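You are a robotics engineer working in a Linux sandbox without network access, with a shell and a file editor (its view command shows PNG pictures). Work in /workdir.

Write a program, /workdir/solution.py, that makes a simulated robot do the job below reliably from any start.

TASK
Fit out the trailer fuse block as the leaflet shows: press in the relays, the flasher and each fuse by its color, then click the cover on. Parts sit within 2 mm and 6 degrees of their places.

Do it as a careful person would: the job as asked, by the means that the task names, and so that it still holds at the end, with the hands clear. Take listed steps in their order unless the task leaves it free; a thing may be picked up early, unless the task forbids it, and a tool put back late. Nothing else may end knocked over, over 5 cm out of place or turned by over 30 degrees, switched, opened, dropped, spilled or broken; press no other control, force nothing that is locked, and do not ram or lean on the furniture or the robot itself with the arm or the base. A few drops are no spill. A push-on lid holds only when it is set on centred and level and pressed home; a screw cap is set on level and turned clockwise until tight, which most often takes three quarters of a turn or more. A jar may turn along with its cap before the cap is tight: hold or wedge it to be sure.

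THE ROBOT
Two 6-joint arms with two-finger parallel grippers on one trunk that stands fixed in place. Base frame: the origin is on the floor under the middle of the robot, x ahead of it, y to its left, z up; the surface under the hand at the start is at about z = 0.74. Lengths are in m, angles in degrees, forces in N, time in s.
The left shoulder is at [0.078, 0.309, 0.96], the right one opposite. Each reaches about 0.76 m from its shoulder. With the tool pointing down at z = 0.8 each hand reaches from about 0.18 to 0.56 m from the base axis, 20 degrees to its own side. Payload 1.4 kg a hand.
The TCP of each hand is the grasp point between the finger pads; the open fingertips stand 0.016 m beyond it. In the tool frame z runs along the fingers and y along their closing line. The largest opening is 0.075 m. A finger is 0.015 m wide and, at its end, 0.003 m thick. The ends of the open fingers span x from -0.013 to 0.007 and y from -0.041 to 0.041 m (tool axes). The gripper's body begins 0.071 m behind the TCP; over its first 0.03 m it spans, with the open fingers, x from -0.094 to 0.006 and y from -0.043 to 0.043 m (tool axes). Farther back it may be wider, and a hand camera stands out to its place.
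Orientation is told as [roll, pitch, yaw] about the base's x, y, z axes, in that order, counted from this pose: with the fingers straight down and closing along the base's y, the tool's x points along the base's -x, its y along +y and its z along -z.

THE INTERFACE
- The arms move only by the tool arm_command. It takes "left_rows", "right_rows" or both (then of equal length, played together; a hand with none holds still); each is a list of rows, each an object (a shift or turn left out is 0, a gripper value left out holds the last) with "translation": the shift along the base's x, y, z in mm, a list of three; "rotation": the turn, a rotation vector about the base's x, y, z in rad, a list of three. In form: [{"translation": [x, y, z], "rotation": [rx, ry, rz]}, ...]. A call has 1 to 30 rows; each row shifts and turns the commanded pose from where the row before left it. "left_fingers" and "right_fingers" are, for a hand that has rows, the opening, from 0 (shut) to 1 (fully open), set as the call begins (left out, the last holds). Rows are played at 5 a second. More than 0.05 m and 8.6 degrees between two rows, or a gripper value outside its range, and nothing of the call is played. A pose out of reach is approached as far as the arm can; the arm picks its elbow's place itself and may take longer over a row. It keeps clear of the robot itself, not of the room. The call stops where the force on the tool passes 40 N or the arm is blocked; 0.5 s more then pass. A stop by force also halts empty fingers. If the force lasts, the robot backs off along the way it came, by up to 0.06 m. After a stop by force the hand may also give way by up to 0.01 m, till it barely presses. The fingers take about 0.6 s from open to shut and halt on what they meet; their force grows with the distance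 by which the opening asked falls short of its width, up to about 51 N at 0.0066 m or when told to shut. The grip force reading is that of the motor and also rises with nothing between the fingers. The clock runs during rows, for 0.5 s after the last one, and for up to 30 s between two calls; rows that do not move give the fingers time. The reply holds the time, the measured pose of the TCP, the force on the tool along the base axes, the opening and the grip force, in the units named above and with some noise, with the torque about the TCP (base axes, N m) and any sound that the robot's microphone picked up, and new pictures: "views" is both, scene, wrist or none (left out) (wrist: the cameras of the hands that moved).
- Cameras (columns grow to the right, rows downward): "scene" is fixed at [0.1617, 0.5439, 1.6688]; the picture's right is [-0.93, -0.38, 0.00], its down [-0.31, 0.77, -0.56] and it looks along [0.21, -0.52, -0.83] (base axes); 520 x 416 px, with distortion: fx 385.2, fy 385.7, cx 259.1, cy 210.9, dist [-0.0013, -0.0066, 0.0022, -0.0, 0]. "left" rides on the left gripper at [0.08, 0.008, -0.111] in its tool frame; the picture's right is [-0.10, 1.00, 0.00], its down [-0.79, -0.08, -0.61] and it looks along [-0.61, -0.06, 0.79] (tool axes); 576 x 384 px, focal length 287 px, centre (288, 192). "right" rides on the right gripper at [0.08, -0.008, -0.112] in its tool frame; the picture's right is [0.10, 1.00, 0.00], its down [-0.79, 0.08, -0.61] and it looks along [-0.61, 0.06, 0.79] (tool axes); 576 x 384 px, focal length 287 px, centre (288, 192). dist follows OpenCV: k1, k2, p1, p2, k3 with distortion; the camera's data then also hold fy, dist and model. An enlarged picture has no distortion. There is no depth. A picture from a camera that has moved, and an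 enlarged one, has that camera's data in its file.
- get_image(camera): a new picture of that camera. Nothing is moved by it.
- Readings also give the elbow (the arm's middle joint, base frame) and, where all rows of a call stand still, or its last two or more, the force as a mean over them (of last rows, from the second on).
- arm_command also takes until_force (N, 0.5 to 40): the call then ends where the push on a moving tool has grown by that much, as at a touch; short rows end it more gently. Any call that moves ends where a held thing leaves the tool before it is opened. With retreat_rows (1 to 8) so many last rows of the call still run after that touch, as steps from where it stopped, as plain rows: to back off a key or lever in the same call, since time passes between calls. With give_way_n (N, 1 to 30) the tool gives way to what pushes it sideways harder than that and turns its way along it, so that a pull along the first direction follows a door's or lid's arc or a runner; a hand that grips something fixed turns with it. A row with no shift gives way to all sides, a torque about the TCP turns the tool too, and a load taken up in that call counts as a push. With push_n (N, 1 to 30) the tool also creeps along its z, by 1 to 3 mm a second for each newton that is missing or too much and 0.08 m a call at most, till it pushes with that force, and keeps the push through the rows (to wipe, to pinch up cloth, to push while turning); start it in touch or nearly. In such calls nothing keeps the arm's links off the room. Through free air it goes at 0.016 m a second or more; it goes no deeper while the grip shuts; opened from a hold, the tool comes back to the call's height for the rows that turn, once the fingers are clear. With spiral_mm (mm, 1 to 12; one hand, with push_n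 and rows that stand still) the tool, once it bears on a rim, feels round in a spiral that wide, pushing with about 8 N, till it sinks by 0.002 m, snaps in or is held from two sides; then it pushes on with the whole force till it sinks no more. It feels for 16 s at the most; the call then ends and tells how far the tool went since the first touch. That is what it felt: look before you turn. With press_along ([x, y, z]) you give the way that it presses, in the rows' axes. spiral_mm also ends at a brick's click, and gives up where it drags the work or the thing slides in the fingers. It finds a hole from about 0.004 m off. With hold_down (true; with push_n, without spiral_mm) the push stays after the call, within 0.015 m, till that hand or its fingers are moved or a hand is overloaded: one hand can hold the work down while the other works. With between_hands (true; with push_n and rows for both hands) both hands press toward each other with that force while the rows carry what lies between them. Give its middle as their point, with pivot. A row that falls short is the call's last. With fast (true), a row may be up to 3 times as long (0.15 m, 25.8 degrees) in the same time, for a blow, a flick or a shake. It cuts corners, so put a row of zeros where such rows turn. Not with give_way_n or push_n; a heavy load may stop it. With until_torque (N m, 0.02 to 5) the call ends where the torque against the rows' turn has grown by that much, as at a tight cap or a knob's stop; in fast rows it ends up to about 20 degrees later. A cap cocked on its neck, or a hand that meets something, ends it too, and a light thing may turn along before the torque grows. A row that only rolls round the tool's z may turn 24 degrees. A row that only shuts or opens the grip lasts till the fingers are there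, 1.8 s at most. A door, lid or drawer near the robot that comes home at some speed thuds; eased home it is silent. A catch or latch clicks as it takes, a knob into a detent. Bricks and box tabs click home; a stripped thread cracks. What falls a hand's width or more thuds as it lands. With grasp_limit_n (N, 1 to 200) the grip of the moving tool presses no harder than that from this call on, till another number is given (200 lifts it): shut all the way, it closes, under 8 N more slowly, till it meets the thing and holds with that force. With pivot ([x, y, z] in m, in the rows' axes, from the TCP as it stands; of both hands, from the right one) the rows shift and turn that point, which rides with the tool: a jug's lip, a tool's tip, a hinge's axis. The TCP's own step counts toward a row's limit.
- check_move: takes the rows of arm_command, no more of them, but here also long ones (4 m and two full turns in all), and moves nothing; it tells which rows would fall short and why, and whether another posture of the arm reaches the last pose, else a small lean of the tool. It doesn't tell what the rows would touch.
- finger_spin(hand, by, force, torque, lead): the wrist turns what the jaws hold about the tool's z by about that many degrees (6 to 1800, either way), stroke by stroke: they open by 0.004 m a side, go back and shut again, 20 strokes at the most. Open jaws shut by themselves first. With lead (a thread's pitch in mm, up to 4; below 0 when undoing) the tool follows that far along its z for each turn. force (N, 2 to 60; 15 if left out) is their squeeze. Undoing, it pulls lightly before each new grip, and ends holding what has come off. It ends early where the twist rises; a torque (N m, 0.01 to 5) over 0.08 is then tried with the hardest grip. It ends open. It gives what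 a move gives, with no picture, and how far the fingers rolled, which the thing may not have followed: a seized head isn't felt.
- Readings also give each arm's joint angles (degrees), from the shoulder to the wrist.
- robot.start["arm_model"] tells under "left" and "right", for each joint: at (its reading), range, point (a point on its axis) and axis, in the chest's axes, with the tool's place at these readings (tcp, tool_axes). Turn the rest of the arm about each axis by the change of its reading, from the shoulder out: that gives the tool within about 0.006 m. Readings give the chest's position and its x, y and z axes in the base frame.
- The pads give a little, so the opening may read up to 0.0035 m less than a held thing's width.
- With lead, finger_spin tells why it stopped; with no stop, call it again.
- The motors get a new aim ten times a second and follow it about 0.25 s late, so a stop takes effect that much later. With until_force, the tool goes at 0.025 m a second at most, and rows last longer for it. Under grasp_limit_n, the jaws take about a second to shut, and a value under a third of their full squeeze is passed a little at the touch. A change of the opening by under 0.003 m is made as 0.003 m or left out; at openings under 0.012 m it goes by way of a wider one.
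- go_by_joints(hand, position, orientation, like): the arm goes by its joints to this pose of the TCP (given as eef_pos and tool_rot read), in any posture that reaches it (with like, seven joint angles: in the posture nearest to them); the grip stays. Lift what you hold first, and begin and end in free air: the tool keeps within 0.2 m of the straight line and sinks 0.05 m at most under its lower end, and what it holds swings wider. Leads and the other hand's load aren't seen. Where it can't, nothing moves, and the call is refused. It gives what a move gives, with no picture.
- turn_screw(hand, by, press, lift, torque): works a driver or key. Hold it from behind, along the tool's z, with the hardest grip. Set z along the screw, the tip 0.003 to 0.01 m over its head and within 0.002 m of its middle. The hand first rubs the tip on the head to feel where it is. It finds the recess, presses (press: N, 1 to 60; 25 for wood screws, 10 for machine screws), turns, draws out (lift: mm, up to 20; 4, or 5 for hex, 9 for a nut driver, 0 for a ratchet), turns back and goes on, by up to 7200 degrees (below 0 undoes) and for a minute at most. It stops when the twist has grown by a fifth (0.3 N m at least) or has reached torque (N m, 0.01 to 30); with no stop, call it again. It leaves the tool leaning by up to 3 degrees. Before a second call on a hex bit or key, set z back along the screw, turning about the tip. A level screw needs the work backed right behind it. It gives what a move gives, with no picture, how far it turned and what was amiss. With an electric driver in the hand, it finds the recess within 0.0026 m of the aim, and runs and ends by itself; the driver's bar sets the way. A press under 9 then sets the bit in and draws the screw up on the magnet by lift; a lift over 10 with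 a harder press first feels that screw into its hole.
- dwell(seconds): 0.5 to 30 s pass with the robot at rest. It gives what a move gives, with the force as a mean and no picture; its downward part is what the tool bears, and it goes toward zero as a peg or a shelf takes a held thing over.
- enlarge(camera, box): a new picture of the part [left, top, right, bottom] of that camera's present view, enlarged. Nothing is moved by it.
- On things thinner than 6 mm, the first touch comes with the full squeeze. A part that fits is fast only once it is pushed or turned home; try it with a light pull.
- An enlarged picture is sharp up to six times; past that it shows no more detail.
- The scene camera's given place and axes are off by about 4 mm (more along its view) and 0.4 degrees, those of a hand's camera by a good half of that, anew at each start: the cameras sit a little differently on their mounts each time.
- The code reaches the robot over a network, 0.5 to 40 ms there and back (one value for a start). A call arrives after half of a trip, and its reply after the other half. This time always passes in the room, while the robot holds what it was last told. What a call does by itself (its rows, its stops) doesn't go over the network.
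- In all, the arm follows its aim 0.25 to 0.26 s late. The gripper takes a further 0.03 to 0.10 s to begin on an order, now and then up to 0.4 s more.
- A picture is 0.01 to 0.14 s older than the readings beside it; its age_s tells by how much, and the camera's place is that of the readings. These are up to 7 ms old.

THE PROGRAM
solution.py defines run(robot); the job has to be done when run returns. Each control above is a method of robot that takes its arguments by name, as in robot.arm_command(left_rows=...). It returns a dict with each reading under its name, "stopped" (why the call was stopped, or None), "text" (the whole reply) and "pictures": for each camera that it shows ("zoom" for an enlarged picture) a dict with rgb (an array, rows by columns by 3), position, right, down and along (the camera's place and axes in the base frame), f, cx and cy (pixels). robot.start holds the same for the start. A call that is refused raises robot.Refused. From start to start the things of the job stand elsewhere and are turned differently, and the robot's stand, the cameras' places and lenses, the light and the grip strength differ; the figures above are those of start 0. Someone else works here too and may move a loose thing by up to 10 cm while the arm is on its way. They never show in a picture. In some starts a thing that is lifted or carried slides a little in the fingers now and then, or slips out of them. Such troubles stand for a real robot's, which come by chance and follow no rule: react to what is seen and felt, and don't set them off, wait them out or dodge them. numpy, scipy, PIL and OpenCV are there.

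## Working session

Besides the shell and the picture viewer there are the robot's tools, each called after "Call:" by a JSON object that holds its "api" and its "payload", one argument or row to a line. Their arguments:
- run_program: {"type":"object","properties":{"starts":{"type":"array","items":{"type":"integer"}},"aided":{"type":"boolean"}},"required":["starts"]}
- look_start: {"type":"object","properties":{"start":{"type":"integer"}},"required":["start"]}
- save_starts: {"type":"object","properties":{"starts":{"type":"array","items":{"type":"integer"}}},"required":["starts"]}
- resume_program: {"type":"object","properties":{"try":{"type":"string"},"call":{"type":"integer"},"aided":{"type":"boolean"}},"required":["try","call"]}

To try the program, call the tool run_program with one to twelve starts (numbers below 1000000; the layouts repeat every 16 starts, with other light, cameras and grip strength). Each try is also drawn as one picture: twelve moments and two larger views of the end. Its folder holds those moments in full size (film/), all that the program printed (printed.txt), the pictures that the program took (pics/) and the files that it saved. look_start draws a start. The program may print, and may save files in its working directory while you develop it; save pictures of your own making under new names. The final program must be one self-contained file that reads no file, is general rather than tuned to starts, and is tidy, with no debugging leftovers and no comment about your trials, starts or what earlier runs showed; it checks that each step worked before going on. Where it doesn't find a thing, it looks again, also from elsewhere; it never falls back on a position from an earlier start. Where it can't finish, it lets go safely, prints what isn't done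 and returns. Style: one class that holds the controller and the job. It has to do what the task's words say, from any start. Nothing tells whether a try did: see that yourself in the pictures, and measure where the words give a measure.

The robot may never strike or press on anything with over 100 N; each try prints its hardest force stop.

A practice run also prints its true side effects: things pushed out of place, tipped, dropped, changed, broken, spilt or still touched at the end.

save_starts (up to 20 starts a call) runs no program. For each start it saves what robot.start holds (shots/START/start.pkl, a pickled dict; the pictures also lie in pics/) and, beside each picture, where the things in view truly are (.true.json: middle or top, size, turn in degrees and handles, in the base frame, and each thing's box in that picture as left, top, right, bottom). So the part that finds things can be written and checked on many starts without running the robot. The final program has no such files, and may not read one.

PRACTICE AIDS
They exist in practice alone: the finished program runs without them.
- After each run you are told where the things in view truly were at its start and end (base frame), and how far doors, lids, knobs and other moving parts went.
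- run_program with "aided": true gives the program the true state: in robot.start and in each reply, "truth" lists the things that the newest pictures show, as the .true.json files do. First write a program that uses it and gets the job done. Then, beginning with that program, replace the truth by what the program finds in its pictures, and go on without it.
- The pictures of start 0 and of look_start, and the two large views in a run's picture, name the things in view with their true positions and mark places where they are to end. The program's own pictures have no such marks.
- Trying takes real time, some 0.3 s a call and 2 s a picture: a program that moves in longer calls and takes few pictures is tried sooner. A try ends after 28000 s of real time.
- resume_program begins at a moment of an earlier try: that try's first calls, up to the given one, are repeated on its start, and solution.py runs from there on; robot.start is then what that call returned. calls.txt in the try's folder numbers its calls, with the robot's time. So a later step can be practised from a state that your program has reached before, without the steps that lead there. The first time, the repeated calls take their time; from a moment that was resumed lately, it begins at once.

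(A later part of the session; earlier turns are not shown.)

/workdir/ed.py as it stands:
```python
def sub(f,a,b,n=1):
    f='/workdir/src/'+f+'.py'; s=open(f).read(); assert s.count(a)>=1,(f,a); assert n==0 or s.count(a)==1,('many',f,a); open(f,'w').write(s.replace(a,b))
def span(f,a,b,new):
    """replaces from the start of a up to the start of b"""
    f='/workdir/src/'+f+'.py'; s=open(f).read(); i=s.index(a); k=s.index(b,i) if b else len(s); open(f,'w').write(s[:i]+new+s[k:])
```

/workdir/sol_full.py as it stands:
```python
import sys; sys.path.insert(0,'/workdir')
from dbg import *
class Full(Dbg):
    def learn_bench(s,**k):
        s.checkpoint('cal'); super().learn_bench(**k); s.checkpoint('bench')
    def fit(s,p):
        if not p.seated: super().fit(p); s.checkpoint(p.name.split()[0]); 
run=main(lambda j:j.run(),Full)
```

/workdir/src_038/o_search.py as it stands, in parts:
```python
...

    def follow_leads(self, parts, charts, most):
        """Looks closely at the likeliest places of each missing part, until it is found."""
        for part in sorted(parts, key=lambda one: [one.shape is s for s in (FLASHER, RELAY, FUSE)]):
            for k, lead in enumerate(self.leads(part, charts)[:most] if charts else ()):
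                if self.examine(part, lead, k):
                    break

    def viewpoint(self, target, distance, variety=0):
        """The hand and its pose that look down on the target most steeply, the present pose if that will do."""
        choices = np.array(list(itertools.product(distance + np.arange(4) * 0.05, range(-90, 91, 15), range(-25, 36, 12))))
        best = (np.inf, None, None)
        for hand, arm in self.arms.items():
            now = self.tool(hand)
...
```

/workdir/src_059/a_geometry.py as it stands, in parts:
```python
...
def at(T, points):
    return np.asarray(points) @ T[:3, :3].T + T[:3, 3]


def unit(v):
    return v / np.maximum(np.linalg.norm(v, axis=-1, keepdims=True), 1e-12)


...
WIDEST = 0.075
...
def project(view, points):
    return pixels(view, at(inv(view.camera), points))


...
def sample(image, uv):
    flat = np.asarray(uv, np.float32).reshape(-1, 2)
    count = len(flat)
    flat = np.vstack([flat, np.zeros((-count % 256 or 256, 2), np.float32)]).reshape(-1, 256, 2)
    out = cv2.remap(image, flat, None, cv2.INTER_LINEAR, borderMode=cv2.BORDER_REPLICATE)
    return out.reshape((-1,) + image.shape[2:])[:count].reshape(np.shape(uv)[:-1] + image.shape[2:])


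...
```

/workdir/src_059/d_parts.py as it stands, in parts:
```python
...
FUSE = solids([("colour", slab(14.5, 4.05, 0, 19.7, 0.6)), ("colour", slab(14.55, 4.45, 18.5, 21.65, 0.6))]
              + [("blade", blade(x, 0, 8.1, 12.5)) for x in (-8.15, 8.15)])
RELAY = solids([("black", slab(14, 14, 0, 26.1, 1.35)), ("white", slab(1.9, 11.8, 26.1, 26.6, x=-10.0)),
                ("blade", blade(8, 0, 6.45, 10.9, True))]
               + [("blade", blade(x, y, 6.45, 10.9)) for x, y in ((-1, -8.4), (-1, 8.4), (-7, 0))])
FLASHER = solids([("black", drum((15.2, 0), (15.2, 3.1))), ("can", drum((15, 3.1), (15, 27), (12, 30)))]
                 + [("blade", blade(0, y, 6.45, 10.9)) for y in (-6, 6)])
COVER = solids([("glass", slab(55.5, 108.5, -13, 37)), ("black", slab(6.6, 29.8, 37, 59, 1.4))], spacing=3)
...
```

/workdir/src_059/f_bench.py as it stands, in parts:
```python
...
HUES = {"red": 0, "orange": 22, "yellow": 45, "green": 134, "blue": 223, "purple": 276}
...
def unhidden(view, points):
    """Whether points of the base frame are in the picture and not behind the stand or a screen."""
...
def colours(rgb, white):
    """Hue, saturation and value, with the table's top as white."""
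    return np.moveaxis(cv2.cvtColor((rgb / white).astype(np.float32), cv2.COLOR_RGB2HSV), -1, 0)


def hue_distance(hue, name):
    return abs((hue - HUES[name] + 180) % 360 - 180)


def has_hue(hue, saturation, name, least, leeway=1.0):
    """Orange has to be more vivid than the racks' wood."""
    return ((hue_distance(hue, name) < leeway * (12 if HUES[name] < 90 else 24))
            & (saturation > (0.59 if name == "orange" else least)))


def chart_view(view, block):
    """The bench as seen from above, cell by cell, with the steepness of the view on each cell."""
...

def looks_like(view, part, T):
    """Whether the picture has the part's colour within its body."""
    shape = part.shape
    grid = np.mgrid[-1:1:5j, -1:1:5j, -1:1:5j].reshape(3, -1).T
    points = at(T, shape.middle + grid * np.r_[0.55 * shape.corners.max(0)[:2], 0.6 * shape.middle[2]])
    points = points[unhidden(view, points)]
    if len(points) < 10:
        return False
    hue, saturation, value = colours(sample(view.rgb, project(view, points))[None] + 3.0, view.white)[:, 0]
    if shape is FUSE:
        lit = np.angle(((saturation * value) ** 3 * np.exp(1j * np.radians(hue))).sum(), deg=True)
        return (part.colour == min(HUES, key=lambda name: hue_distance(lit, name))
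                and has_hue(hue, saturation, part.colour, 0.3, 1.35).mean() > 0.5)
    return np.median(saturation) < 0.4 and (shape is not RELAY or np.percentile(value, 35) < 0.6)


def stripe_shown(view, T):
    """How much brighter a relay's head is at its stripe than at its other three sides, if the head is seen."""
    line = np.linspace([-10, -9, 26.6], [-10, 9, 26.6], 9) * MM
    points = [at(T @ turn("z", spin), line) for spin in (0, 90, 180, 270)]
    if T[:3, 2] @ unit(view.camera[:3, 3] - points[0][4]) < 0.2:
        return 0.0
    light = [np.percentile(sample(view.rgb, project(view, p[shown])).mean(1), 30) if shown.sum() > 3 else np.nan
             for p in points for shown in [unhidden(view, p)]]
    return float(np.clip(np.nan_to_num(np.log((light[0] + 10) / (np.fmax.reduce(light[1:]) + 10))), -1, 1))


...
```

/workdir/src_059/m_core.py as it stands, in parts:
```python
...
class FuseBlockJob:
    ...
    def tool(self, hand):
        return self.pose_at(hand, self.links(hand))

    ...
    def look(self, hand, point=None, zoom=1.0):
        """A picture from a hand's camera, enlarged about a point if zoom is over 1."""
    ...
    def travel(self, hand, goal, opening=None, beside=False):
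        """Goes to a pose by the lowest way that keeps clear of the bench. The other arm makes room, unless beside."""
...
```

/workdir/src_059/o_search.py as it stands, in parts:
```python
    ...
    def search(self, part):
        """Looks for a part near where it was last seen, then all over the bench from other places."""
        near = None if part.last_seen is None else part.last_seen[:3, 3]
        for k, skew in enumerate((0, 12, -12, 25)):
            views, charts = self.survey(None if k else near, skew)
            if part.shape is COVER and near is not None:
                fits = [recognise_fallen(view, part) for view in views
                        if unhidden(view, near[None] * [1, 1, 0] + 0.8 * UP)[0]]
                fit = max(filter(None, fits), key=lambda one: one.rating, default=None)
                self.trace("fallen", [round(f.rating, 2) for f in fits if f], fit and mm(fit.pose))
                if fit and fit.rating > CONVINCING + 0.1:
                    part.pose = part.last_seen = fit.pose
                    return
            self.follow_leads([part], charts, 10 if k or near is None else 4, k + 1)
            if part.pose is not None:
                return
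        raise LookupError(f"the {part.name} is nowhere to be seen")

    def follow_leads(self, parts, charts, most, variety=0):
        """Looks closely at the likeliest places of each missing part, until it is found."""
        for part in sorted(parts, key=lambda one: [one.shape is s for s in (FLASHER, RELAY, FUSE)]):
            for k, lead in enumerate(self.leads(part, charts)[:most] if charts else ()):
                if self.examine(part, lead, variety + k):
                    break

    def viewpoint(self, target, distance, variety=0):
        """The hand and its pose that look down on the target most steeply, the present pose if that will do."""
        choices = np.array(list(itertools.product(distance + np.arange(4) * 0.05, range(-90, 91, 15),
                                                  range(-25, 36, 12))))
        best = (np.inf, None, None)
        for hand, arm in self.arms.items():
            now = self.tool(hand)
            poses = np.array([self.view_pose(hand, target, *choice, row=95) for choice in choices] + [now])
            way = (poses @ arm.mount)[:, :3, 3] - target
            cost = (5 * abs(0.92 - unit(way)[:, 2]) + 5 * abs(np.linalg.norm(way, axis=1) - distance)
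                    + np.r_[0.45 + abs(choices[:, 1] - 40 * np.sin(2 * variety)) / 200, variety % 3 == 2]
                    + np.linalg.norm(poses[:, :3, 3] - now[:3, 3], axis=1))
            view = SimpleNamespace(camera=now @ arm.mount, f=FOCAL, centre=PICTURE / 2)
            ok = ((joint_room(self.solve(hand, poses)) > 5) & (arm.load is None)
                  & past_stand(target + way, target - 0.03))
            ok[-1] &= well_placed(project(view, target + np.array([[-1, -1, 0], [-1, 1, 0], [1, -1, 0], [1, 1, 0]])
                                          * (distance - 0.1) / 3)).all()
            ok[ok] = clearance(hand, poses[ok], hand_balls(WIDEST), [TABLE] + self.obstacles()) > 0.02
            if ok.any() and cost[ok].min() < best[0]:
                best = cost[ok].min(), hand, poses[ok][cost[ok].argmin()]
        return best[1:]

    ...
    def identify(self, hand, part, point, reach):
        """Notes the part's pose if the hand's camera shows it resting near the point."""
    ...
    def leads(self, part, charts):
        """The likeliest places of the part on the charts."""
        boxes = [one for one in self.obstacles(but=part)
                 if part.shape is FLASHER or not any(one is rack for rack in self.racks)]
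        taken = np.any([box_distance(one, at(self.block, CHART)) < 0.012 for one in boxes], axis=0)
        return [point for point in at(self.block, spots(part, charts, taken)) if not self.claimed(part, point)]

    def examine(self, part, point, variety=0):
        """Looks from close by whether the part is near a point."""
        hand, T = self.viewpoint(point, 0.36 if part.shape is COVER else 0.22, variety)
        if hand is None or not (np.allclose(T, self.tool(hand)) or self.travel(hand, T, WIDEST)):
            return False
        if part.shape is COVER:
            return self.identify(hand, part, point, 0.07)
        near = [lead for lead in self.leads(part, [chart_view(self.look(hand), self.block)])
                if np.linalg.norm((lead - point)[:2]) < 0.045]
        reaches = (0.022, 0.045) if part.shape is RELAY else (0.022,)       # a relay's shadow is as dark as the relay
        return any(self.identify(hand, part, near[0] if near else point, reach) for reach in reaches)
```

```bash
cd /workdir && grep -n "viewpoint\|examine\|variety" -r src | grep -v "^src/o_search" ; cat src/q_act.py
```

```text
src/n_cal.py:21:    def block_viewpoints(self, hand):
src/n_cal.py:48:            self.travel(hand, self.block_viewpoints(hand)[k % 6], WIDEST)
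src/q_act.py:171:                self.examine(part, at(planned, part.shape.middle))

    # ------------------------------------------------------------ taking and giving

    def sight(self, hand, part, doubt, reach):
        """Corrects the pose of a part that the hand is about to take. False if the picture doesn't show it there."""
        view = self.look_for(hand, part, at(part.pose, part.shape.middle), reach)
        fit = track(view, part, part.pose, with_roll(part.shape, in_frame(part.pose, doubt)), reach)
        self.trace("sight", part.name, hand, fit and (round(fit.rating, 2), mm(inv(part.pose) @ fit.pose)))
        if reach > 0.01 and not self.holder(part):
            middle = at(part.pose, part.shape.middle)
            fresh = recognise(view, part, middle, reach)
            self.trace("  fresh", fresh and (round(fresh.rating, 2), mm(inv(part.pose) @ fresh.pose)))
            fit = fresh if fresh and (not fit or fresh.rating > fit.rating + 0.06) else fit
        view.fit = fit  # trace
        if not fit or fit.rating < 0.8 * CONVINCING:
            return False
        part.pose = min(twins(part.shape, fit.pose), key=lambda twin: angle_between(twin, part.pose))
        return True

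    def sight_shift(self, hand, point, rise, most):
        """The shift along the camera's ray, of limited length, that raises a point by so much."""
        ray = unit(point - (self.tool(hand) @ self.arms[hand].mount)[:3, 3])
        return shift(*ray * np.clip(rise / ray[2], -most, most))

    def holder(self, part):
        return next((hand for hand, arm in self.arms.items() if arm.load is part), None)

    def holds(self, hand):
        """Whether the fingers stand as far apart as they should on the hand's load."""
        return -0.0045 < self.gap(hand) - self.arms[hand].width < 0.0015

    def reach_round(self, hand, part, k, back):
        """From just off the part, leads the open fingers to its sides, against the direction back.

        Where the picture puts the part too deep and the fingers meet the top under it, the touch is believed."""
        grasp, margin = part.shape.grasps.poses[k], (self.gap(hand) - part.shape.grasps.widths[k]) / 2
        entry = ((at(part.pose, part.shape.hull) - at(part.pose @ grasp, TIP)) @ back).max() + 0.003
        if not (self.glide(hand, shift(*back * (entry + 0.012)) @ part.pose @ grasp)
                and self.sight(hand, part, doubt_of(2.5, 1.5), 0.005)):
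            return False
        for _ in range(3):
            self.close_in(hand, part.pose @ grasp, back, entry + 0.006, 0, 1)
            if self.close_in(hand, part.pose @ grasp, back, entry, 0.002, 2)[1] > BLOCKED:
                return False
            self.sight(hand, part, doubt_of(1.5, 0.7), 0.004)
            if abs(at(inv(shift(*back * entry) @ part.pose @ grasp) @ self.tool(hand), TIP)[1]) < 0.7 * margin:
                break
        for distance in np.linspace(entry, 0, int(entry / 0.007) + 2)[1:-1]:
            if self.close_in(hand, part.pose @ grasp, back, distance, 0.002, 2, distance > 0.003)[1] > BLOCKED:
                return False
        for _ in range(2):
            aside, short = self.close_in(hand, part.pose @ grasp, back, 0, 0.0017, 3, free=False)
            sunk = min(short, (settled(part.shape, part.pose, self.tops()) - part.pose)[2, 3])
            if sunk < 0.002 or aside > 0.004 or self.holder(part):
                break
            part.pose = self.sight_shift(hand, part.pose[:3, 3], sunk, 0.008) @ part.pose
        return aside < 0.004 and -0.004 < short < 0.004 + min(part.misses[k], 3) * MM * (not self.holder(part))

    def take(self, hand, part, k, back):
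        """Closes in on the part against the direction back and grips it. False if that fails."""
        arm, grasps = self.arms[hand], part.shape.grasps
        if not self.reach_round(hand, part, k, back):
            return False
        held, opening = inv(self.tool(hand)) @ part.pose, self.gap(hand)
        arm.width = grasps.widths[k]
        self.send(hand, [arm.motors] * 3, 0)
        self.trace("shut", hand, self.gap(hand), "off", mm(held @ grasps.poses[k]))
        if not self.holds(hand):
            self.send(hand, [arm.motors] * 2, opening)
            return False
        arm.load, arm.held, arm.attempts = part, squared_up(part.shape, held), 0
        arm.taken, arm.grasp, part.daring = arm.held, k, 0.0
        return True

    def let_go(self, hand, opening, back):
        """Opens the fingers where they stand and draws them off along a direction."""
        arm = self.arms[hand]
        self.send(hand, [arm.motors])
        self.send(hand, [arm.motors] * 2, opening)
        arm.load = None
        self.withdraw(hand, back)

    def withdraw(self, hand, back, distance=HOVER):
        goal = shift(*back * distance) @ self.tool(hand)
        self.nudge(hand, between(self.tool(hand), goal, 0.006 / distance), free=False)
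        return self.glide(hand, goal, 0.012)

    def check_hold(self, hand, block=None):
        """Makes sure that the load is still in the fingers, and sees how it sits there."""
        arm, part, tool = self.arms[hand], self.arms[hand].load, self.tool(hand)
        part.last_seen = tool @ arm.held
        if self.gap(hand) < arm.width - 0.0045:
            arm.load = part.pose = None
            raise Setback("it slipped out of the fingers")
        shape, expected = part.shape, tool @ arm.taken
        view = self.look_for(hand, part, at(tool @ arm.held, shape.middle), 0.008, block)
        fit, slid = (track(view, part, expected, with_roll(shape, in_frame(arm.taken, doubt)), reach)
                     for doubt, reach in ((doubt_of((1.5, 0.5, 1.5), (0.7, 2, 0.7)), 0.003),
                                          (doubt_of((5, 0.6, 5), (1, 8, 1)), 0.007 if block is None else 0.006)))
        self.trace("hold", hand, *[f and (round(f.rating, 2), mm(inv(tool) @ f.pose @ inv(arm.taken) @ shift(*TIP) ) ) for f in (fit, slid)])
        if slid and slid.rating > max(CONVINCING, fit.rating + 0.08 if fit else 0):
            arm.taken, fit = inv(tool) @ slid.pose, slid
        view.fit = fit  # trace
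        if fit and fit.rating > 0.6 * CONVINCING:
            arm.held = inv(tool) @ fit.pose

    def lift(self, hand, opening):
        """Lifts the gripped part. If it is wedged, rocks it under the pull, and lets go before the fingers slip off."""
        arm, start = self.arms[hand], self.tool(hand)

        def rise():
            return at(self.tool(hand), TIP)[2] - at(start, TIP)[2]

        self.withdraw(hand, UP)
        first, lying = rise(), start @ arm.held
        rocking = self.solve(hand, np.array([shift(z=HOVER) @ lying @ turn("x", angle) @ inv(arm.held)
                                             for angle in ROCKING]))
        for _ in range(0 if np.isnan(rocking).any() else 8):
            self.trace("rise", round(rise(), 4), self.force(hand), self.gap(hand))
            if rise() > min(0.6 * HOVER, first + 0.007) or not self.follow(hand, rocking):
                break
        if rise() > 0.6 * HOVER:
            return
        self.let_go(hand, opening, way_out(start))
        raise Setback("it is wedged fast")

    def has_room(self, hand, part, T):
        """Whether the hand, as open as it is, can just get to this pose round the part."""
        room = clearances(hand, T[None], hand_balls(self.gap(hand)), [TABLE] + self.obstacles(but=part))[0]
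        return joint_room(self.solve(hand, T)) > 1 and room[0] > 0 and room[1:].min() > -0.0025 - part.daring

    def drag(self, part):
        """Slides a part that lies on the bench out of a tight place, with the shut fingers pressing on its top."""
        plan = at(part.pose, part.shape.hull)[:, 2].min() < TABLE_Z + 0.004 and self.plan_drag(part)
        if not plan:
            return
        hand, T, move = plan
        over, pressed, back = shift(z=SKIM) @ T, shift(z=-SKIM) @ T, -T[:3, 2]
        self.trace("drag", hand, mm(T @ DOWN), move[:3, 3].round(3))
        if not self.travel(hand, over @ shift(z=-HOVER), 0):
            return
        if self.glide(hand, over @ shift(z=-0.015), 0.012) and self.close_in(hand, over, back, 0, 0.002, 4)[0] < 0.005:
            for goal in (T, pressed):
                self.nudge(hand, goal, free=False)
                self.trace("  press", (at(self.tool(hand), TIP) - at(T, TIP)).round(4), self.force(hand))
            self.follow(hand, self.line(hand, pressed, move @ pressed, 0.005))
            self.trace("  slid", (at(self.tool(hand), TIP) - at(T, TIP)).round(4), self.force(hand))
            part.last_seen = move @ part.pose
            self.nudge(hand, move @ over, free=False)
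        self.withdraw(hand, unit(back + UP))
        self.travel(hand, REST[hand])

    def pick(self, part):
        """Takes a resting part with the hand and the grasp that suit it best. What fails is shunned from then on."""
        grasps = part.shape.grasps
        for _ in range(4):
            planned = part.pose = settled(part.shape, part.pose, self.tops())
            cost, hand, k, opening = self.plan_pick(part)
            self.trace("plan", part.name, round(cost, 1), hand, k, grasps.names[k], opening)
            if not np.isfinite(cost):
                if part.daring:
                    self.drag(part)
                part.pose, part.daring = None, min(part.daring + 0.002, 0.008)
                raise Setback("no grasp reaches it")
            if not self.travel(hand, hovering(planned @ grasps.poses[k]), opening):
                shun(part, k)
                raise Setback("the way to it is barred")
            if not self.sight(hand, part, doubt_of((8, 8, 4), (2, 2, 6)), 0.02):
                shun(part, k, 0.5)
                part.pose = None
                self.examine(part, at(planned, part.shape.middle))
                raise Setback("it isn't where it was seen")
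            place = settled(part.shape, part.pose, self.tops())
            if (angle_between(planned, place) < 10 and np.linalg.norm((planned - place)[:3, 3]) < 0.015
                    and self.has_room(hand, part, place @ grasps.poses[k])):
                back = way_out(place @ grasps.poses[k])
                if self.take(hand, part, k, back):
                    return self.lift(hand, opening)
                shun(part, k)
                self.withdraw(hand, back)
                raise Setback("the grasp missed")
            shun(part, k, 0.3)
        raise Setback("the pictures don't agree on how it lies")

    def hand_over(self, part, offer, k):
        """The left hand holds the part out, and the right one takes it by its head."""
        left, grasps = self.arms["left"], part.shape.grasps
        part.failed_offers.append(offer)
        need(self.travel("left", offer), "the left hand didn't get to the meeting")
        self.check_hold("left")
        planned = part.pose = self.tool("left") @ left.held
        back, start = planned[:3, 2], planned @ grasps.poses[k]
        part.misses[k] += 0.5
        need(self.travel("right", shift(*back * 2 * HOVER) @ start, grasps.widths[k] + 0.012, beside=True),
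             "the right hand didn't get to the meeting")
        seen = self.glide("right", shift(*back * HOVER) @ start) and self.sight("right", part, doubt_of(6, 2.5), 0.015)
        spin = yaw_of(inv(planned) @ part.pose)
        if seen and abs(spin) > 12:
            left.held = left.taken = left.held @ turn("z", spin if part.shape is FLASHER else 90 * round(spin / 90))
        elif seen and self.take("right", part, k, back):
            part.misses[k] -= 0.5
            part.failed_offers.pop()
            return self.let_go("left", left.width + 0.014, -self.tool("left")[:3, 2])
        self.glide("right", shift(*back * 2 * HOVER) @ start)
        raise Setback("the right hand couldn't take it")

    def set_down(self, hand, part, place, opening):
        """Lays the part on the bench, to take it anew."""
        arm = self.arms[hand]
        need(self.travel(hand, shift(z=HOVER) @ place @ inv(arm.held)), "the way to the free place is barred")
        self.check_hold(hand)
        goal = place @ inv(arm.held)
        self.glide(hand, shift(z=0.016) @ goal, 0.012)
        for height in np.arange(0.01, -0.013, -0.003):
            self.nudge(hand, shift(z=height) @ goal, free=height > 0.005)
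            above = at(self.tool(hand), TIP)[2] - at(goal, TIP)[2]
            self.trace("lower", round(height, 3), round(above, 4))
            if above - height > 0.0035 and height < 0:
                break
        part.pose = part.last_seen = place
        self.let_go(hand, opening, way_out(goal))

    # ------------------------------------------------------------ pressing in

    def block_by_marks(self, view, block):
        """The block's pose from its labels and its open slots, or None."""
        arm, fits = self.arms["right"], []
        view.screens += [(block @ one.seat, planes) for one in self.parts if one.seated
                         for planes in one.shape.planes[:2]]
        view.screens += [(view.tool @ arm.held, planes) for planes in (arm.load.shape.planes if arm.load else ())]
        for x, y in ((0, 0), (5, 0), (-5, 0), (0, 5), (0, -5), (10, 0), (-10, 0)):
            guess = block @ shift(x * MM, y * MM)
            visible = unhidden(view, at(guess, MARKS.points))
            fit = fit_block(view, inv(view.camera) @ guess, visible=visible, tilt=0.012) if visible.sum() > 30 else None
            if (fit and fit.support > 0.45 * visible.sum()
                    and abs((inv(self.block) @ view.camera @ fit.pose)[1, 3]) < FUSE_PITCH * MM / 2):
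                fits.append(fit)
                if fit.support > 0.8 * visible.sum():
                    break
        fit = max(fits, key=lambda one: one.support, default=None)
        self.trace("marks", len(fits), fit and (fit.support, fit.slots), visible.sum())
        return fit and view.camera @ fit.pose

    def block_by_filling(self, view, block):
        """The block's pose from the outlines of all its parts, or None."""
        arm = self.arms["right"]
        view.screens += [(view.tool @ arm.held, COVER.planes[1])] if arm.load else []
        starts = [match_outline(view, FILLING, [block], 0.015)[0][1], block]
        fits = [fit_shape(view, FILLING, start, doubt_of(8, 0.8), block, (3, 2, 1.5, 1)) for start in starts]
        fit = max(filter(None, fits), key=lambda one: one.hits.mean(), default=None)
        self.trace("filling", fit and (len(fit.hits), fit.hits.mean().round(2)))
        view.shape, view.fit = FILLING, fit  # trace
        return fit.pose if fit and len(fit.hits) > 100 and fit.hits.mean() > 0.3 else None

    def sight_seat(self, part, block):
        """The block's pose from a close picture round the part's seat; the former one if that shows too little."""
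        if part.shape is COVER:
            seen = self.block_by_filling(self.look("right", block[:3, 3], 1.25), block)
        else:
            aim = at(block, part.seat[:3, 3] * [0.5, 0.85, 1] + [-0.02, 0, 0])
            seen = self.block_by_marks(self.look("right", aim, 1.7), block)
        self.trace("seat", seen is not None and mm(inv(block @ part.seat) @ seen @ part.seat))
        return block if seen is None else seen

    def over_seat(self, seat, height):
        """The tool's pose that puts the load's lowest point this high over the seat, with no needless turn."""
        arm, tool = self.arms["right"], self.tool("right")
        pins = arm.load.shape.pins
        ideal = seat @ shift(z=pins + height) @ inv(arm.held)
        if angle_between(tool, ideal) > (0.5 if arm.load.shape is COVER else 1.5):
            return ideal
        return shift(*at(seat, [0, 0, height]) - at(tool @ arm.held, [0, 0, -pins])) @ tool

    def pins_over(self, seat):
        """Where the middle of the load's lowest points is, in the seat's frame."""
        arm = self.arms["right"]
        return at(inv(seat) @ self.tool("right") @ arm.held, [0, 0, -arm.load.shape.pins])

    def push(self, force, wiggle=0.0):
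        """Presses the right hand's load, or its fingers, straight down with about this force. True if a snap is heard.

        A wiggle turns the load by so many degrees in the way in which it most easily sits askew in the fingers."""
        arm, tool = self.arms["right"], forward("right", self.arms["right"].motors)
        shape = arm.load and arm.load.shape
        J = jacobian("right", arm.motors, at(tool @ arm.held, [0, 0, -shape.pins]) if shape else at(tool, TIP))
        turning = np.linalg.solve(J, np.r_[0, 0, 0, wiggle * (UP if shape is FLASHER else tool[:3, 1])])
        way = np.degrees(np.linalg.solve(J, [0, 0, -MM, 0, 0, 0])) + turning
        lead = self.lead("right", arm.motors, np.clip(way / 0.01, -1, 1))
        self.send("right", [arm.motors + np.degrees(-J[2] * force / STIFFNESS) + turning + lead] * 2)
        self.trace("push", force, wiggle, self.force("right"), self.gap("right"), self.snapped)
        return self.snapped

    def enter(self, part, spin, block, offset):
        """Leads the pins into their slots. Gives the block's pose and whether they went in."""
        arm = self.arms["right"]
        for _ in range(3):
            for heights in ((0.014,), (0.009, 0.005), (0.002,)):
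                block = self.sight_seat(part, block) if heights[0] < 0.01 else block
                seat = shift(*offset) @ block @ part.seat @ spin
                for height in heights:
                    self.nudge("right", self.over_seat(seat, height))
                    self.trace("  pins", height, (self.pins_over(seat) / MM).round(1))
            if (abs(self.pins_over(seat)[:2]) < (0.003 if part.shape is FUSE else 0.002, 0.0018)).all():
                break
        for height in (-0.001, -0.004):
            self.nudge("right", self.over_seat(seat, height), free=False)
            self.trace("  pins", height, (self.pins_over(seat) / MM).round(1))
        if self.push(4) or self.push(7):
            return block, True
        block = self.sight_seat(part, block)
        self.check_hold("right", block)
        pins = self.pins_over(block @ part.seat @ spin)
        self.trace("entered?", (pins / MM).round(1))
        if pins[2] > -0.002:
            T = self.tool("right") @ arm.held
            T = self.sight_shift("right", at(T, [0, 0, -part.shape.pins]), -pins[2], 0.002) @ T
            arm.held = arm.taken = inv(self.tool("right")) @ T
        return block, pins[2] < -0.002

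    def grip_higher(self, opening, least):
        """Leaves the load in its slots and grips it higher up, if the fingers end too near to its underside."""
        arm = self.arms["right"]
        over = at(inv(arm.held), TIP_ENDS)[:, 2].min()
        self.trace("over", round(over, 4))
        if over > least:
            return
        tool = self.tool("right")
        self.send("right", [arm.motors])
        self.send("right", [arm.motors] * 2, opening)
        self.close_in("right", shift(z=least + 0.004 - over) @ tool, UP, 0, 0.0017, 3, free=False)
        arm.held = arm.taken = squared_up(arm.load.shape, inv(self.tool("right")) @ tool @ arm.held)
        self.send("right", [arm.motors] * 3, 0)
        self.check_hold("right")

    def press_in(self, part, spin, opening):
        """Carries the part to its seat and presses it home."""
        arm, block = self.arms["right"], self.block
        hover, pushes = (0.06, COVER_PUSHES) if part.shape is COVER else (0.035, PUSHES)
        need(self.travel("right", self.over_seat(block @ part.seat @ spin, hover)), "the way to the block is barred")
        block = self.sight_seat(part, block)
        self.check_hold("right", block)
        for height in np.arange(hover - 0.008, 0.018, -0.007):
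            self.nudge("right", self.over_seat(block @ part.seat @ spin, height))
        self.snapped, least = False, 0.003
        for offset, roll in FLASHER_TRIES if part.shape is FLASHER else TRIES:
            aside = self.tool("right")[:3, 0] * [MM, MM, 0] * offset
            block, entered = self.enter(part, spin @ turn("z", roll), block, aside)
            if entered:
                self.grip_higher(opening, least)
                force, least = next((force for force, wiggle in pushes if self.push(force, wiggle)), None), 0.006
                if force:
                    self.push(min(force + 3, 31))
                    part.pose, part.seated = self.block @ part.seat, True
                    self.let_go("right", opening, UP)
                    return self.check_seated(part, block)
            self.send("right", [arm.motors])
            self.glide("right", shift(z=0.02 - self.pins_over(block @ part.seat @ spin)[2]) @ self.tool("right"), 0.005)
            self.check_hold("right", block)
        raise Setback("it doesn't go in")

    def tamp(self, head):
        """Presses on this point of a part's head with the shut fingers."""
        arm, tool = self.arms["right"], self.tool("right")
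        ends = at(tool, TIP_ENDS)
        goal = shift(*head - np.average(ends, 0, np.exp((head[2] - ends[:, 2]) / MM))) @ tool
        if (self.glide("right", shift(z=0.015) @ goal, 0.012, opening=0)
                and self.close_in("right", goal, UP, 0.007, 0.0015, 3)[0] < 0.003):
            for distance in (0.003, 0):
                self.close_in("right", goal, UP, distance, 0.002, 2, free=False)
            for force in (3, 8, 13, 17):
                if arm.aim is not None:
                    self.push(force)
            self.send("right", [arm.motors])
        self.withdraw("right", UP)
        self.send("right", [arm.motors] * 2, WIDEST)

    def check_seated(self, part, block):
        """Looks whether the part sits home and level, and presses on it if not. One that stays proud is taken again."""
        for last in (False, True):
            tool = self.tool("right")
            self.travel("right", shift(*unit(tool[:3, 0] * [1, 1, 0]) * 0.03) @ tool)
            block = self.sight_seat(part, block)
            seat = block @ part.seat
            view = self.look_for("right", part, at(seat, part.shape.middle), 0.008, block)
            fit = track(view, part, seat, doubt_of((0.7, 0.7, 4), (2, 3, 2)), 0.006)
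            view.fit = fit  # trace
            self.trace("seated?", part.name, fit and (round(fit.rating, 2), mm(inv(seat) @ fit.pose)))
            if not fit or fit.rating < CONVINCING:
                return
            level, proud = (inv(seat) @ fit.pose)[2, 2:]
            if proud < 0.003 if last else proud < 0.0018 and level > np.cos(np.radians(4)):
                return
            if not last:
                self.tamp(at(fit.pose, [0, 0, part.shape.corners[:, 2].max()]))
        part.pose, part.seated = self.block @ inv(block) @ fit.pose, False
        raise Setback("it stands proud of its seat")
```

```bash
cd /workdir && grep -n "failed_offers" -r src | head; sed -n 60,95p src/d_parts.py; cat mock.py | head -60
```

```text
src/p_plan.py:59:                     for failed in part.failed_offers)
src/q_act.py:188:        part.failed_offers.append(offer)
src/q_act.py:202:            part.failed_offers.pop()
src/m_core.py:33:                            last_seen=None, seated=False, daring=0.0, failed_offers=[],
    """The planes of a part's largest piece."""
    return shape.planes[int(shape is FLASHER)]


def pierced(planes, points, towards):
    """Whether the rays from the points in the given directions pass through the convex piece."""
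    height, rate = points @ planes[:, :3].T + planes[:, 3], towards @ planes[:, :3].T
    meet = -height / np.where(abs(rate) < 1e-9, 1e-9, rate)
    return np.where(rate < 0, meet, 0).max(1) < np.where(rate >= 0, meet, 9).min(1)


def outline(shape, eye, screens=()):
    """The points of the shape's outline that an eye sees, with the edge's direction and its outward normal.

    All is in the shape's frame; screens are the planes of other convex things that may hide it."""
    towards = unit(eye - shape.points)
    facing = (shape.faces * towards[:, None]).sum(2) > 0
    index = np.flatnonzero(facing[:, 0] != facing[:, 1])
    points, tangents, towards, piece = shape.points[index], shape.tangents[index], towards[index], shape.piece[index]
    normals = unit(np.cross(tangents, towards))
    normals *= np.sign((normals * shape.faces[index].sum(1)).sum(1))[:, None]
    beside, seen = points + normals * 0.3 * MM, np.linalg.norm(np.cross(tangents, towards), axis=1) > 0.3
    for k, planes in enumerate(shape.planes):
        alike = (shape.material[piece] == shape.material[k]) & (piece != k)
        seen &= ~(pierced(planes, points + towards * MM, towards) & (piece != k))
        seen &= ~(pierced(planes, beside + towards * 0.1, -towards) & alike)
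    for planes in screens:
        seen &= ~pierced(planes, points + towards * MM, towards)
    return SimpleNamespace(points=points[seen], tangents=tangents[seen], normals=normals[seen], piece=piece[seen],
                           material=shape.material[piece[seen]])


FINGERS = {side: planes_of([(x, side * y, z) for z, front, back, thick in ((16, 5.1, -6.5, 3), (-55, 10, -85, 18))
                            for x in (front, back) for y in (0, thick)]) for side in (-1, 1)}
GRIPPER = planes_of(slab(54, 54, -110, -56, x=-42))
SOCKET = planes_of(slab(40, 40, -20, -0.3))
"""kinematic stand-in: exercises the logic without pictures. usage: mock.py variant layouts..."""
import sys,time,pickle,traceback
import job
from job import *
import t27
np.set_printoptions(precision=4,suppress=True,linewidth=220)
class Rob:
    class Refused(Exception): pass
    def __init__(s,st):
        s.q={h:np.delete(st[h+'_joint angles'],2) for h in HANDS}; s.aim={h:forward(h,s.q[h]) for h in HANDS}; s.gap={h:.075 for h in HANDS}; s.t=0; s.start=s.reply()
    def reply(s,text=''):
        r=dict(stopped=None,text=text,clock=s.t)
        for h in HANDS:
            T=forward(h,s.q[h]); r.update({h+'_eef_pos':T[:3,3],h+'_tool_rot':Rotation.from_matrix((T@DOWN)[:3,:3]).as_euler('xyz',degrees=True),h+'_joint angles':np.insert(s.q[h],2,0),h+'_finger_gap':s.gap[h],h+'_wrist_force':[0,0,0]})
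        return r
    def go_by_joints(s,hand,position,orientation):
        s.aim[hand]=pose(Rotation.from_euler('xyz',orientation,degrees=True).as_matrix(),position)@DOWN; return s.reply()
    def arm_command(s,**k):
        for h in HANDS:
            if h+'_fingers' in k: s.gap[h]=k[h+'_fingers']*.075 or s.j.arms[h].width-.001
            for row in k.get(h+'_rows',[]):
                T=s.aim[h]; s.aim[h]=T=pose(rot(row['rotation'])@T[:3,:3],T[:3,3]+np.array(row['translation'])*MM); a=inverse(h,T); s.t+=.2
                if not joint_room(a)>-.01: return s.reply('falls short')
                F=FRICTION+DRAG*abs(weight_on(h,s.q[h])); s.q[h]=a-np.clip(a-s.q[h],-F,F)
        s.t+=.5; return s.reply()
    def get_image(s,camera): return dict(s.reply(),pictures={k:dict(rgb=np.zeros((384,576,3),np.uint8),f=287,cx=288,cy=192) for k in(camera,'zoom')})
    def enlarge(s,camera,box): return s.get_image(camera)
job.track=lambda v,p,T,d,r: SimpleNamespace(pose=T,rating=.7)
job.recognise=lambda v,p,pt,r: None
class J(FuseBlockJob):
    def trace(s,*w):
        print('t%.0f'%s.robot.t,*w,file=s.tf,flush=True)
        if w[0] in('plan','meeting','staging'): s.log.append(w[0][0]+(('%.0f'%w[2]+w[3][0]) if w[0]=='plan' else '%.0f'%w[1]))
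        if w[0] in('SETBACK','stopped'): s.log.append('!'+str(w[2])[:22])
    def sight_seat(s,p,b): return s.block
    def push(s,f,w=0): return f>=13
    def search(s,p):
        p.n=getattr(p,'n',0)+1
        if p.n>2: raise LookupError('lost')
        p.pose=p.was
    def pick(s,p): p.was=p.pose; super().pick(p)
    def fit(s,p): s.log.append('| '+p.name[:3]); super().fit(p)
    def get_ready(s):
        for h in HANDS: s.follow(h,s.swing(h,s.tool(h),REST[h]))
if __name__=='__main__':
  var=int(sys.argv[1])
  for L in map(int,sys.argv[2:]):
    f=t27.fake(L); r=Rob(f.robot.start); j=J(r); r.j=j; j.tf=open(f'v/mock{L}.txt','w'); j.log=[]
    j.block,j.leaflet,j.racks,j.parts=f.block,f.leaflet,f.racks,f.parts
    for p in j.parts: p.pose=p.all[var%len(p.all)]
    t0=time.time()
    import io,contextlib
    o=io.StringIO()
    try:
        with contextlib.redirect_stdout(o): j.run()
    except Exception: traceback.print_exc()
    print(L,*j.log,o.getvalue().splitlines()[-1:],'sim %.0f real %.0f'%(r.t,time.time()-t0),flush=True)
```

```bash
cd /workdir && sed -n 25,40p src/m_core.py && python3 - <<'E'
from ed import *
span('f_bench','def looks_like(','def stripe_shown(','''def body_colours(view, shape, T, share):
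    """The picture's colours within this share of a part's width, or None if too little of it is seen."""
    grid = np.mgrid[-1:1:5j, -1:1:5j, -1:1:5j].reshape(3, -1).T
    points = at(T, shape.middle + grid * np.r_[share * shape.corners.max(0)[:2], 0.6 * shape.middle[2]])
    points = points[unhidden(view, points)]
    if len(points) < 10:
        return None
    return colours(sample(view.rgb, project(view, points))[None] + 3.0, view.white)[:, 0]


def looks_like(view, part, T):
    """Whether the picture has the part's colour within its body. An upright relay's head may glare."""
    body = body_colours(view, part.shape, T, 0.55)
    if body is None:
        return False
    hue, saturation, value = body
    if part.shape is FUSE:
        lit = np.angle(((saturation * value) ** 3 * np.exp(1j * np.radians(hue))).sum(), deg=True)
        return (part.colour == min(HUES, key=lambda name: hue_distance(lit, name))
                and has_hue(hue, saturation, part.colour, 0.3, 1.35).mean() > 0.5)
    if np.median(saturation) < 0.4 and (part.shape is not RELAY or np.percentile(value, 35) < 0.6):
        return True
    whole = body_colours(view, RELAY, T, 0.8) if part.shape is RELAY and T[2, 2] > 0.9 else None
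    return whole is not None and np.median(whole[1]) < 0.4 and np.percentile(whole[2], 20) < 0.75


''')
sub('m_core','failed_offers=[],','failed_offers=[], vain_looks=[],')
sub('o_search','self.follow_leads([part], charts, 10 if k or near is None else 4, k + 1)','self.follow_leads([part], charts, 10 if k or near is None else 4)')
span('o_search','    def follow_leads(','        choices = np.array','''    def follow_leads(self, parts, charts, most):
        """Looks closely at the likeliest places of each missing part, until it is found."""
        for part in sorted(parts, key=lambda one: [one.shape is s for s in (FLASHER, RELAY, FUSE)]):
            for lead in self.leads(part, charts)[:most] if charts else ():
                if self.examine(part, lead):
                    break

    def viewpoint(self, target, distance, used):
        """The hand and its pose that look down on the target steeply, and not from the directions used before.

        That is the present pose if it will do."""
''')
sub('o_search','''                    + np.r_[0.45 + abs(choices[:, 1] - 40 * np.sin(2 * variety)) / 200, variety % 3 == 2]
                    + np.linalg.norm(poses[:, :3, 3] - now[:3, 3], axis=1))''','''                    + np.r_[0.45 + abs(choices[:, 1]) / 200, 0] + np.linalg.norm(poses[:, :3, 3] - now[:3, 3], axis=1)
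                    + sum(np.clip(1 - np.linalg.norm(unit(way) - old, axis=1) / 0.45, 0, 1) for old in used))''')
span('o_search','    def examine(',None,'''    def examine(self, part, point):
        """Looks from close by whether the part is near a point."""
        used = [unit(eye - spot) for spot, eye in part.vain_looks if np.linalg.norm(spot - point) < 0.04]
        hand, T = self.viewpoint(point, 0.36 if part.shape is COVER else 0.22, used[-3:])
        if hand is None or not (np.allclose(T, self.tool(hand)) or self.travel(hand, T, WIDEST)):
            return False
        part.vain_looks.append((point, (T @ self.arms[hand].mount)[:3, 3]))
        near = [] if part.shape is COVER else self.leads(part, [chart_view(self.look(hand), self.block)])
        point = next((lead for lead in near if np.linalg.norm((lead - point)[:2]) < 0.045), point)
        reaches = (0.07,) if part.shape is COVER else (0.022, 0.045) if part.shape is RELAY else (0.022,)
        found = any(self.identify(hand, part, point, reach) for reach in reaches)
        if found:
            part.vain_looks.pop()
        return found
''')
E
./build.sh; python3 lint.py 2>&1 | tail -5; cat final.py; cat mksol.py; git -C /workdir status 2>/dev/null | head -2
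```

```text
def parts_list():
    """The parts in the leaflet's order, each with its seat in the block's frame."""
    rows = [("left relay", RELAY, None, RELAY_ROW, RELAY_SPACING),
            ("right relay", RELAY, None, RELAY_ROW, -RELAY_SPACING),
            ("flasher", FLASHER, None, RELAY_ROW, 0)]
    rows += [(f"{colour} fuse", FUSE, colour, FUSE_ROW, (2.5 - FUSE_SLOTS.index(colour)) * FUSE_PITCH)
             for colour in ("red", "green", "yellow", "purple", "blue", "orange")]
    return [SimpleNamespace(name=name, shape=shape, colour=colour, seat=shift(x * MM, y * MM), pose=None,
                            last_seen=None, seated=False, daring=0.0, failed_offers=[],
                            misses=np.zeros(len(shape.grasps.costs)))
            for name, shape, colour, x, y in rows + [("cover", COVER, None, 0.8, 0)]]


FILLING = solids([(material, np.array(corners) + part.seat[:3, 3] / MM)
                  for part in parts_list()[:-1] for material, corners in part.shape.pieces[:2]], spacing=3)

unused def __init__
['FuseBlockJob']
"""job.py -> final_solution.py without tracing"""
import ast,re,subprocess
subprocess.run('./build.sh',shell=True)
src=open('job.py').read(); lines=src.split('\n'); tree=ast.parse(src); drop=set()
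for n in ast.walk(tree):
    if isinstance(n,ast.Expr) and isinstance(n.value,ast.Call) and getattr(n.value.func,'attr','')=='trace':
        drop|=set(range(n.lineno,n.end_lineno+1))
    if isinstance(n,ast.FunctionDef) and n.name=='trace': drop|=set(range(n.lineno-1,n.end_lineno+1))
out='\n'.join(l for k,l in enumerate(lines,1) if k not in drop and '# trace' not in l)
out=out.replace(', names=names.round()','')
out=re.sub(r'\n{4,}','\n\n\n',out)
out=re.sub(r'\n+(\n# -{20,})',r'\n\n\1',out)
out=re.sub(r'\n+(\n    # -{20,})',r'\n\1',out)
out=out.rstrip()+'\n\n\ndef run(robot):\n    FuseBlockJob(robot).run()\n'
assert 'trace' not in out and 'mm(' not in out, [l for l in out.split('\n') if 'trace' in l or 'mm(' in l]
compile(out,'x','exec'); open('final_solution.py','w').write(out); print(len(out.split('\n')),'lines')
"""self-contained tracing build -> solution.py"""
import subprocess,re
subprocess.run('./build.sh',shell=True)
d=open('dbg.py').read(); d=d[d.index('np.set_printoptions'):d.index('def quickcal')].replace("def load(path): return Up(open(path,'rb')).load()\n",'')
d=re.sub(r"    def restore.*\n.*\n",'',d)
import sys
f=open(sys.argv[1] if sys.argv[1:] else 'sol_full.py').read(); f=f[f.index('class '):]
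open('solution.py','w').write(open('job.py').read()+'\nimport sys,time,pickle,traceback,builtins\n'+d+'''
def print(*s,**k):
    if 'file' in k or str(s[0]).startswith(('Stopped','Not','All','real','LOST')): builtins.print(*s,**k)
'''+f)
```

```bash
cd /workdir && export OMP_NUM_THREADS=1 && python3 mock.py 0 0 5 | cut -c1-250; python3 mksol.py; rm -rf runs/060*/pics; df -h /workdir | tail -1
```

```text
0 | lef p6l m2 | rig p1r | fla p9l m2 | red p0r | gre p4l m2 | yel p11l m2 | pur p4l m2 | blu p6l m2 | ora p0r | cov p1r ['All parts are pressed in and the cover is on.'] sim 396 real 27
5 | lef p4l m2 | rig p9l m4 | fla p4l m1 | red p10l minf s4 p4l m2 | gre p4l m2 | yel p5l m2 | pur p6l m2 | blu p4l m2 | ora p0r | cov p1r ['All parts are pressed in and the cover is on.'] sim 459 real 40
/dev/vda        252G  7.2G   74G   9% /
```

Call:
{"api": "run_program", "payload": {
  "starts": [192,160,196,198],
  "aided": true
}}

```text
start 192: the program ran to its end; ended at 848 s after 865 calls; force stops 0; side effects: none; picture: runs/061_start192/film.png
truly, at the start (base frame, m): maxi fuse middle [0.415, -0.009, 0.763], turned -90.0 degrees; maxi fuse middle [0.48, 0.136, 0.744], turned -150.0 degrees; maxi fuse middle [0.337, -0.203, 0.744], turned 54.0 degrees; maxi fuse middle [0.366, -0.085, 0.744], turned -177.0 degrees; maxi fuse middle [0.356, 0.002, 0.744], turned -105.0 degrees; maxi fuse middle [0.415, -0.047, 0.763], turned -90.0 degrees; cube relay middle [0.573, 0.213, 0.754], turned -8.0 degrees; cube relay middle [0.535, 0.035, 0.765], turned -90.0 degrees; flasher can middle [0.621, -0.041, 0.755], turned -15.0 degrees; fuse cover middle [0.516, -0.555, 0.776], turned 70.0 degrees
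truly, at the end (base frame, m): maxi fuse middle [0.527, -0.145, 0.781], turned -90.0 degrees; maxi fuse middle [0.527, -0.179, 0.781], turned 90.0 degrees; maxi fuse middle [0.526, -0.213, 0.782], turned 90.0 degrees; maxi fuse middle [0.527, -0.247, 0.781], turned 90.0 degrees; maxi fuse middle [0.527, -0.281, 0.781], turned 90.0 degrees; maxi fuse middle [0.527, -0.315, 0.781], turned -90.0 degrees; cube relay middle [0.575, -0.165, 0.784], turned -90.0 degrees; cube relay middle [0.575, -0.295, 0.784], turned -90.0 degrees; flasher can middle [0.575, -0.23, 0.786], turned 92.0 degrees; fuse cover middle [0.55, -0.23, 0.8], turned 90.0 degrees
All parts are pressed in and the cover is on.
real 1078 s

start 160: the program ran to its end; ended at 960 s after 975 calls; force stops 0; side effects: none; picture: runs/061_start160/film.png
truly, at the start (base frame, m): maxi fuse middle [0.415, -0.009, 0.763], turned -90.0 degrees; maxi fuse middle [0.48, 0.136, 0.744], turned -150.0 degrees; maxi fuse middle [0.337, -0.203, 0.744], turned 54.0 degrees; maxi fuse middle [0.366, -0.085, 0.744], turned -177.0 degrees; maxi fuse middle [0.356, 0.002, 0.744], turned -105.0 degrees; maxi fuse middle [0.415, -0.047, 0.763], turned -90.0 degrees; cube relay middle [0.573, 0.213, 0.754], turned -8.0 degrees; cube relay middle [0.535, 0.035, 0.765], turned -90.0 degrees; flasher can middle [0.621, -0.041, 0.755], turned -15.0 degrees; fuse cover middle [0.516, -0.555, 0.776], turned 70.0 degrees
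truly, at the end (base frame, m): maxi fuse middle [0.527, -0.145, 0.781], turned -90.0 degrees; maxi fuse middle [0.527, -0.179, 0.781], turned 90.0 degrees; maxi fuse middle [0.527, -0.213, 0.781], turned 90.0 degrees; maxi fuse middle [0.527, -0.247, 0.781], turned -90.0 degrees; maxi fuse middle [0.527, -0.281, 0.781], turned 90.0 degrees; maxi fuse middle [0.527, -0.315, 0.781], turned -90.0 degrees; cube relay middle [0.575, -0.165, 0.784], turned -90.0 degrees; cube relay middle [0.575, -0.295, 0.784], turned -89.0 degrees; flasher can middle [0.575, -0.23, 0.786], turned 91.0 degrees; fuse cover middle [0.55, -0.23, 0.8], turned 90.0 degrees
All parts are pressed in and the cover is on.
real 1245 s

start 196: the program ran to its end; ended at 858 s after 752 calls; force stops 0; side effects: none; picture: runs/061_start196/film.png
truly, at the start (base frame, m): maxi fuse middle [0.373, 0.107, 0.744], turned -95.0 degrees; maxi fuse middle [0.238, 0.266, 0.744], turned -180.0 degrees; maxi fuse middle [0.255, 0.054, 0.744], turned -159.0 degrees; maxi fuse middle [0.26, 0.118, 0.744], turned -106.0 degrees; maxi fuse middle [0.373, 0.22, 0.744], turned 110.0 degrees; maxi fuse middle [0.314, -0.063, 0.744], turned -28.0 degrees; cube relay middle [0.547, 0.243, 0.754], turned 91.0 degrees; cube relay middle [0.513, 0.177, 0.754], turned -100.0 degrees; flasher can middle [0.507, 0.09, 0.755], turned 75.0 degrees; fuse cover middle [0.392, -0.409, 0.776], turned -113.0 degrees; fuse leaflet middle [0.681, 0.178, 0.873], turned -89.0 degrees
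truly, at the end (base frame, m): maxi fuse middle [0.427, 0.005, 0.781], turned 90.0 degrees; maxi fuse middle [0.427, -0.029, 0.781], turned 90.0 degrees; maxi fuse middle [0.427, -0.063, 0.781], turned 90.0 degrees; maxi fuse middle [0.427, -0.097, 0.781], turned 90.0 degrees; maxi fuse middle [0.427, -0.131, 0.781], turned 90.0 degrees; maxi fuse middle [0.427, -0.165, 0.781], turned 90.0 degrees; cube relay middle [0.475, -0.015, 0.784], turned -90.0 degrees; cube relay middle [0.475, -0.145, 0.784], turned -89.0 degrees; flasher can middle [0.475, -0.08, 0.786], turned 88.0 degrees; fuse cover middle [0.45, -0.08, 0.8], turned -90.0 degrees; motor leaflet middle [0.666, -0.3, 0.873], turned 90.0 degrees; fuse leaflet middle [0.681, 0.178, 0.873], turned -89.0 degrees
All parts are pressed in and the cover is on.
real 1109 s

start 198: the program ran to its end; ended at 835 s after 766 calls; force stops 0; side effects: none; picture: runs/061_start198/film.png
truly, at the start (base frame, m): maxi fuse middle [0.256, 0.015, 0.744], turned 32.0 degrees; maxi fuse middle [0.395, 0.22, 0.744], turned -98.0 degrees; maxi fuse middle [0.346, -0.189, 0.744], turned 37.0 degrees; maxi fuse middle [0.247, -0.064, 0.744], turned 19.0 degrees; maxi fuse middle [0.357, 0.106, 0.744], turned 170.0 degrees; maxi fuse middle [0.356, -0.106, 0.744], turned -32.0 degrees; cube relay middle [0.5, 0.148, 0.754], turned 126.0 degrees; cube relay middle [0.435, 0.085, 0.765], turned -90.0 degrees; flasher can middle [0.495, 0.039, 0.755], turned 156.0 degrees; fuse cover middle [0.372, -0.413, 0.776], turned -2.0 degrees; fuse leaflet middle [0.651, 0.074, 0.873], turned -88.0 degrees
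truly, at the end (base frame, m): maxi fuse middle [0.427, -0.095, 0.781], turned 90.0 degrees; maxi fuse middle [0.426, -0.129, 0.781], turned 90.0 degrees; maxi fuse middle [0.427, -0.163, 0.781], turned 90.0 degrees; maxi fuse middle [0.427, -0.197, 0.781], turned 90.0 degrees; maxi fuse middle [0.427, -0.231, 0.781], turned 90.0 degrees; maxi fuse middle [0.427, -0.265, 0.781], turned 90.0 degrees; cube relay middle [0.475, -0.115, 0.784], turned -90.0 degrees; cube relay middle [0.475, -0.245, 0.784], turned -90.0 degrees; flasher can middle [0.475, -0.18, 0.786], turned 90.0 degrees; fuse cover middle [0.45, -0.18, 0.8], turned 90.0 degrees; motor leaflet middle [0.666, -0.4, 0.873], turned 90.0 degrees; fuse leaflet middle [0.651, 0.074, 0.873], turned -88.0 degrees
All parts are pressed in and the cover is on.
real 1076 s
```

```bash
cd /workdir && rm -rf runs/061*/pics; cp -r src src_061; python3 sm.py 061 | grep "\[\|<\|start" | cut -c1-260; for s in 192 160 196 198; do grep -c identify runs/061_start$s/trace.txt; done; grep -h "identify.*relay" runs/061_start192/trace.txt runs/061_start160/trace.txt | cut -c1-150
```

```text
061_start160
   left #170 81s: P6l gl4 M6 X [#119 the right hand didn't ] M7 gr1 E *snap
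   righ #217 41s: P0r gr1 E *snap <#207 stop stopped in row 2 (right hand):> <#209 stop stopped in row 4 (right hand):>
   flas #307 92s: P7l gl2 [#238 it is wedged fast] P6l P5l gl2 M1 gr1 E *snap
   gree #462 89s: P5l i [#377 it isn't where it was ] I P6l gl1 M1 gr1 e(2,1,3) E *snap
   oran #932 254s: P5l gl0 M1 gr1 e(-1,1,-1) e(1,0,-2) e(-2,1,-2) e(5,-0,-1) e(-1,-0,-2) e(4,1,0) [#754 it doesn't go in] e(1,1,-1) e(-0,0,-0) e(-2,0,-1) e(6,0,0) e(-1,-0,-1) e(4,1,0) [#850 it doesn't go in] Sinf P3r P5l gl1 M2 gr1 E *snap
061_start192
   righ #218 53s: P6l P1r gr1 E *snap <#210 stop stopped in row 2 (right hand):>
   flas #416 159s: P6l [#236 the grasp missed] P7l P7l gl4 M1 gr1 e(2,-0,0) e(2,-1,0) e(1,-1,0) e(-0,-0,-1) e(2,-3,0) e(1,2,1) [#387 it doesn't go in] E *snap
   red #520 95s: P7l [#429 the grasp missed] P8l gl2 M1 gr1 e(1,3,-1) E *snap
061_start196
061_start198
11
13
10
13
#87 t143.0 identify left relay left [0.569 0.217 0.758] (np.float64(0.68), [576.3, 216.4, 750.1, -70.9, -64.0, 63.8])
#90 t148.9 identify right relay left [0.537 0.049 0.758] None
#91 t148.9 identify right relay left [0.537 0.049 0.758] (np.float64(0.46), [532.4, 37.0, 758.8, -1.2, -4.7, -89.9])
#89 t146.6 identify left relay left [0.566 0.221 0.758] (np.float64(0.64), [576.5, 216.1, 750.1, -71.0, -64.1, 63.8])
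#92 t152.3 identify right relay left [0.543 0.031 0.758] (np.float64(0.74), [531.5, 36.5, 753.7, -2.0, -0.9, -0.1])
```

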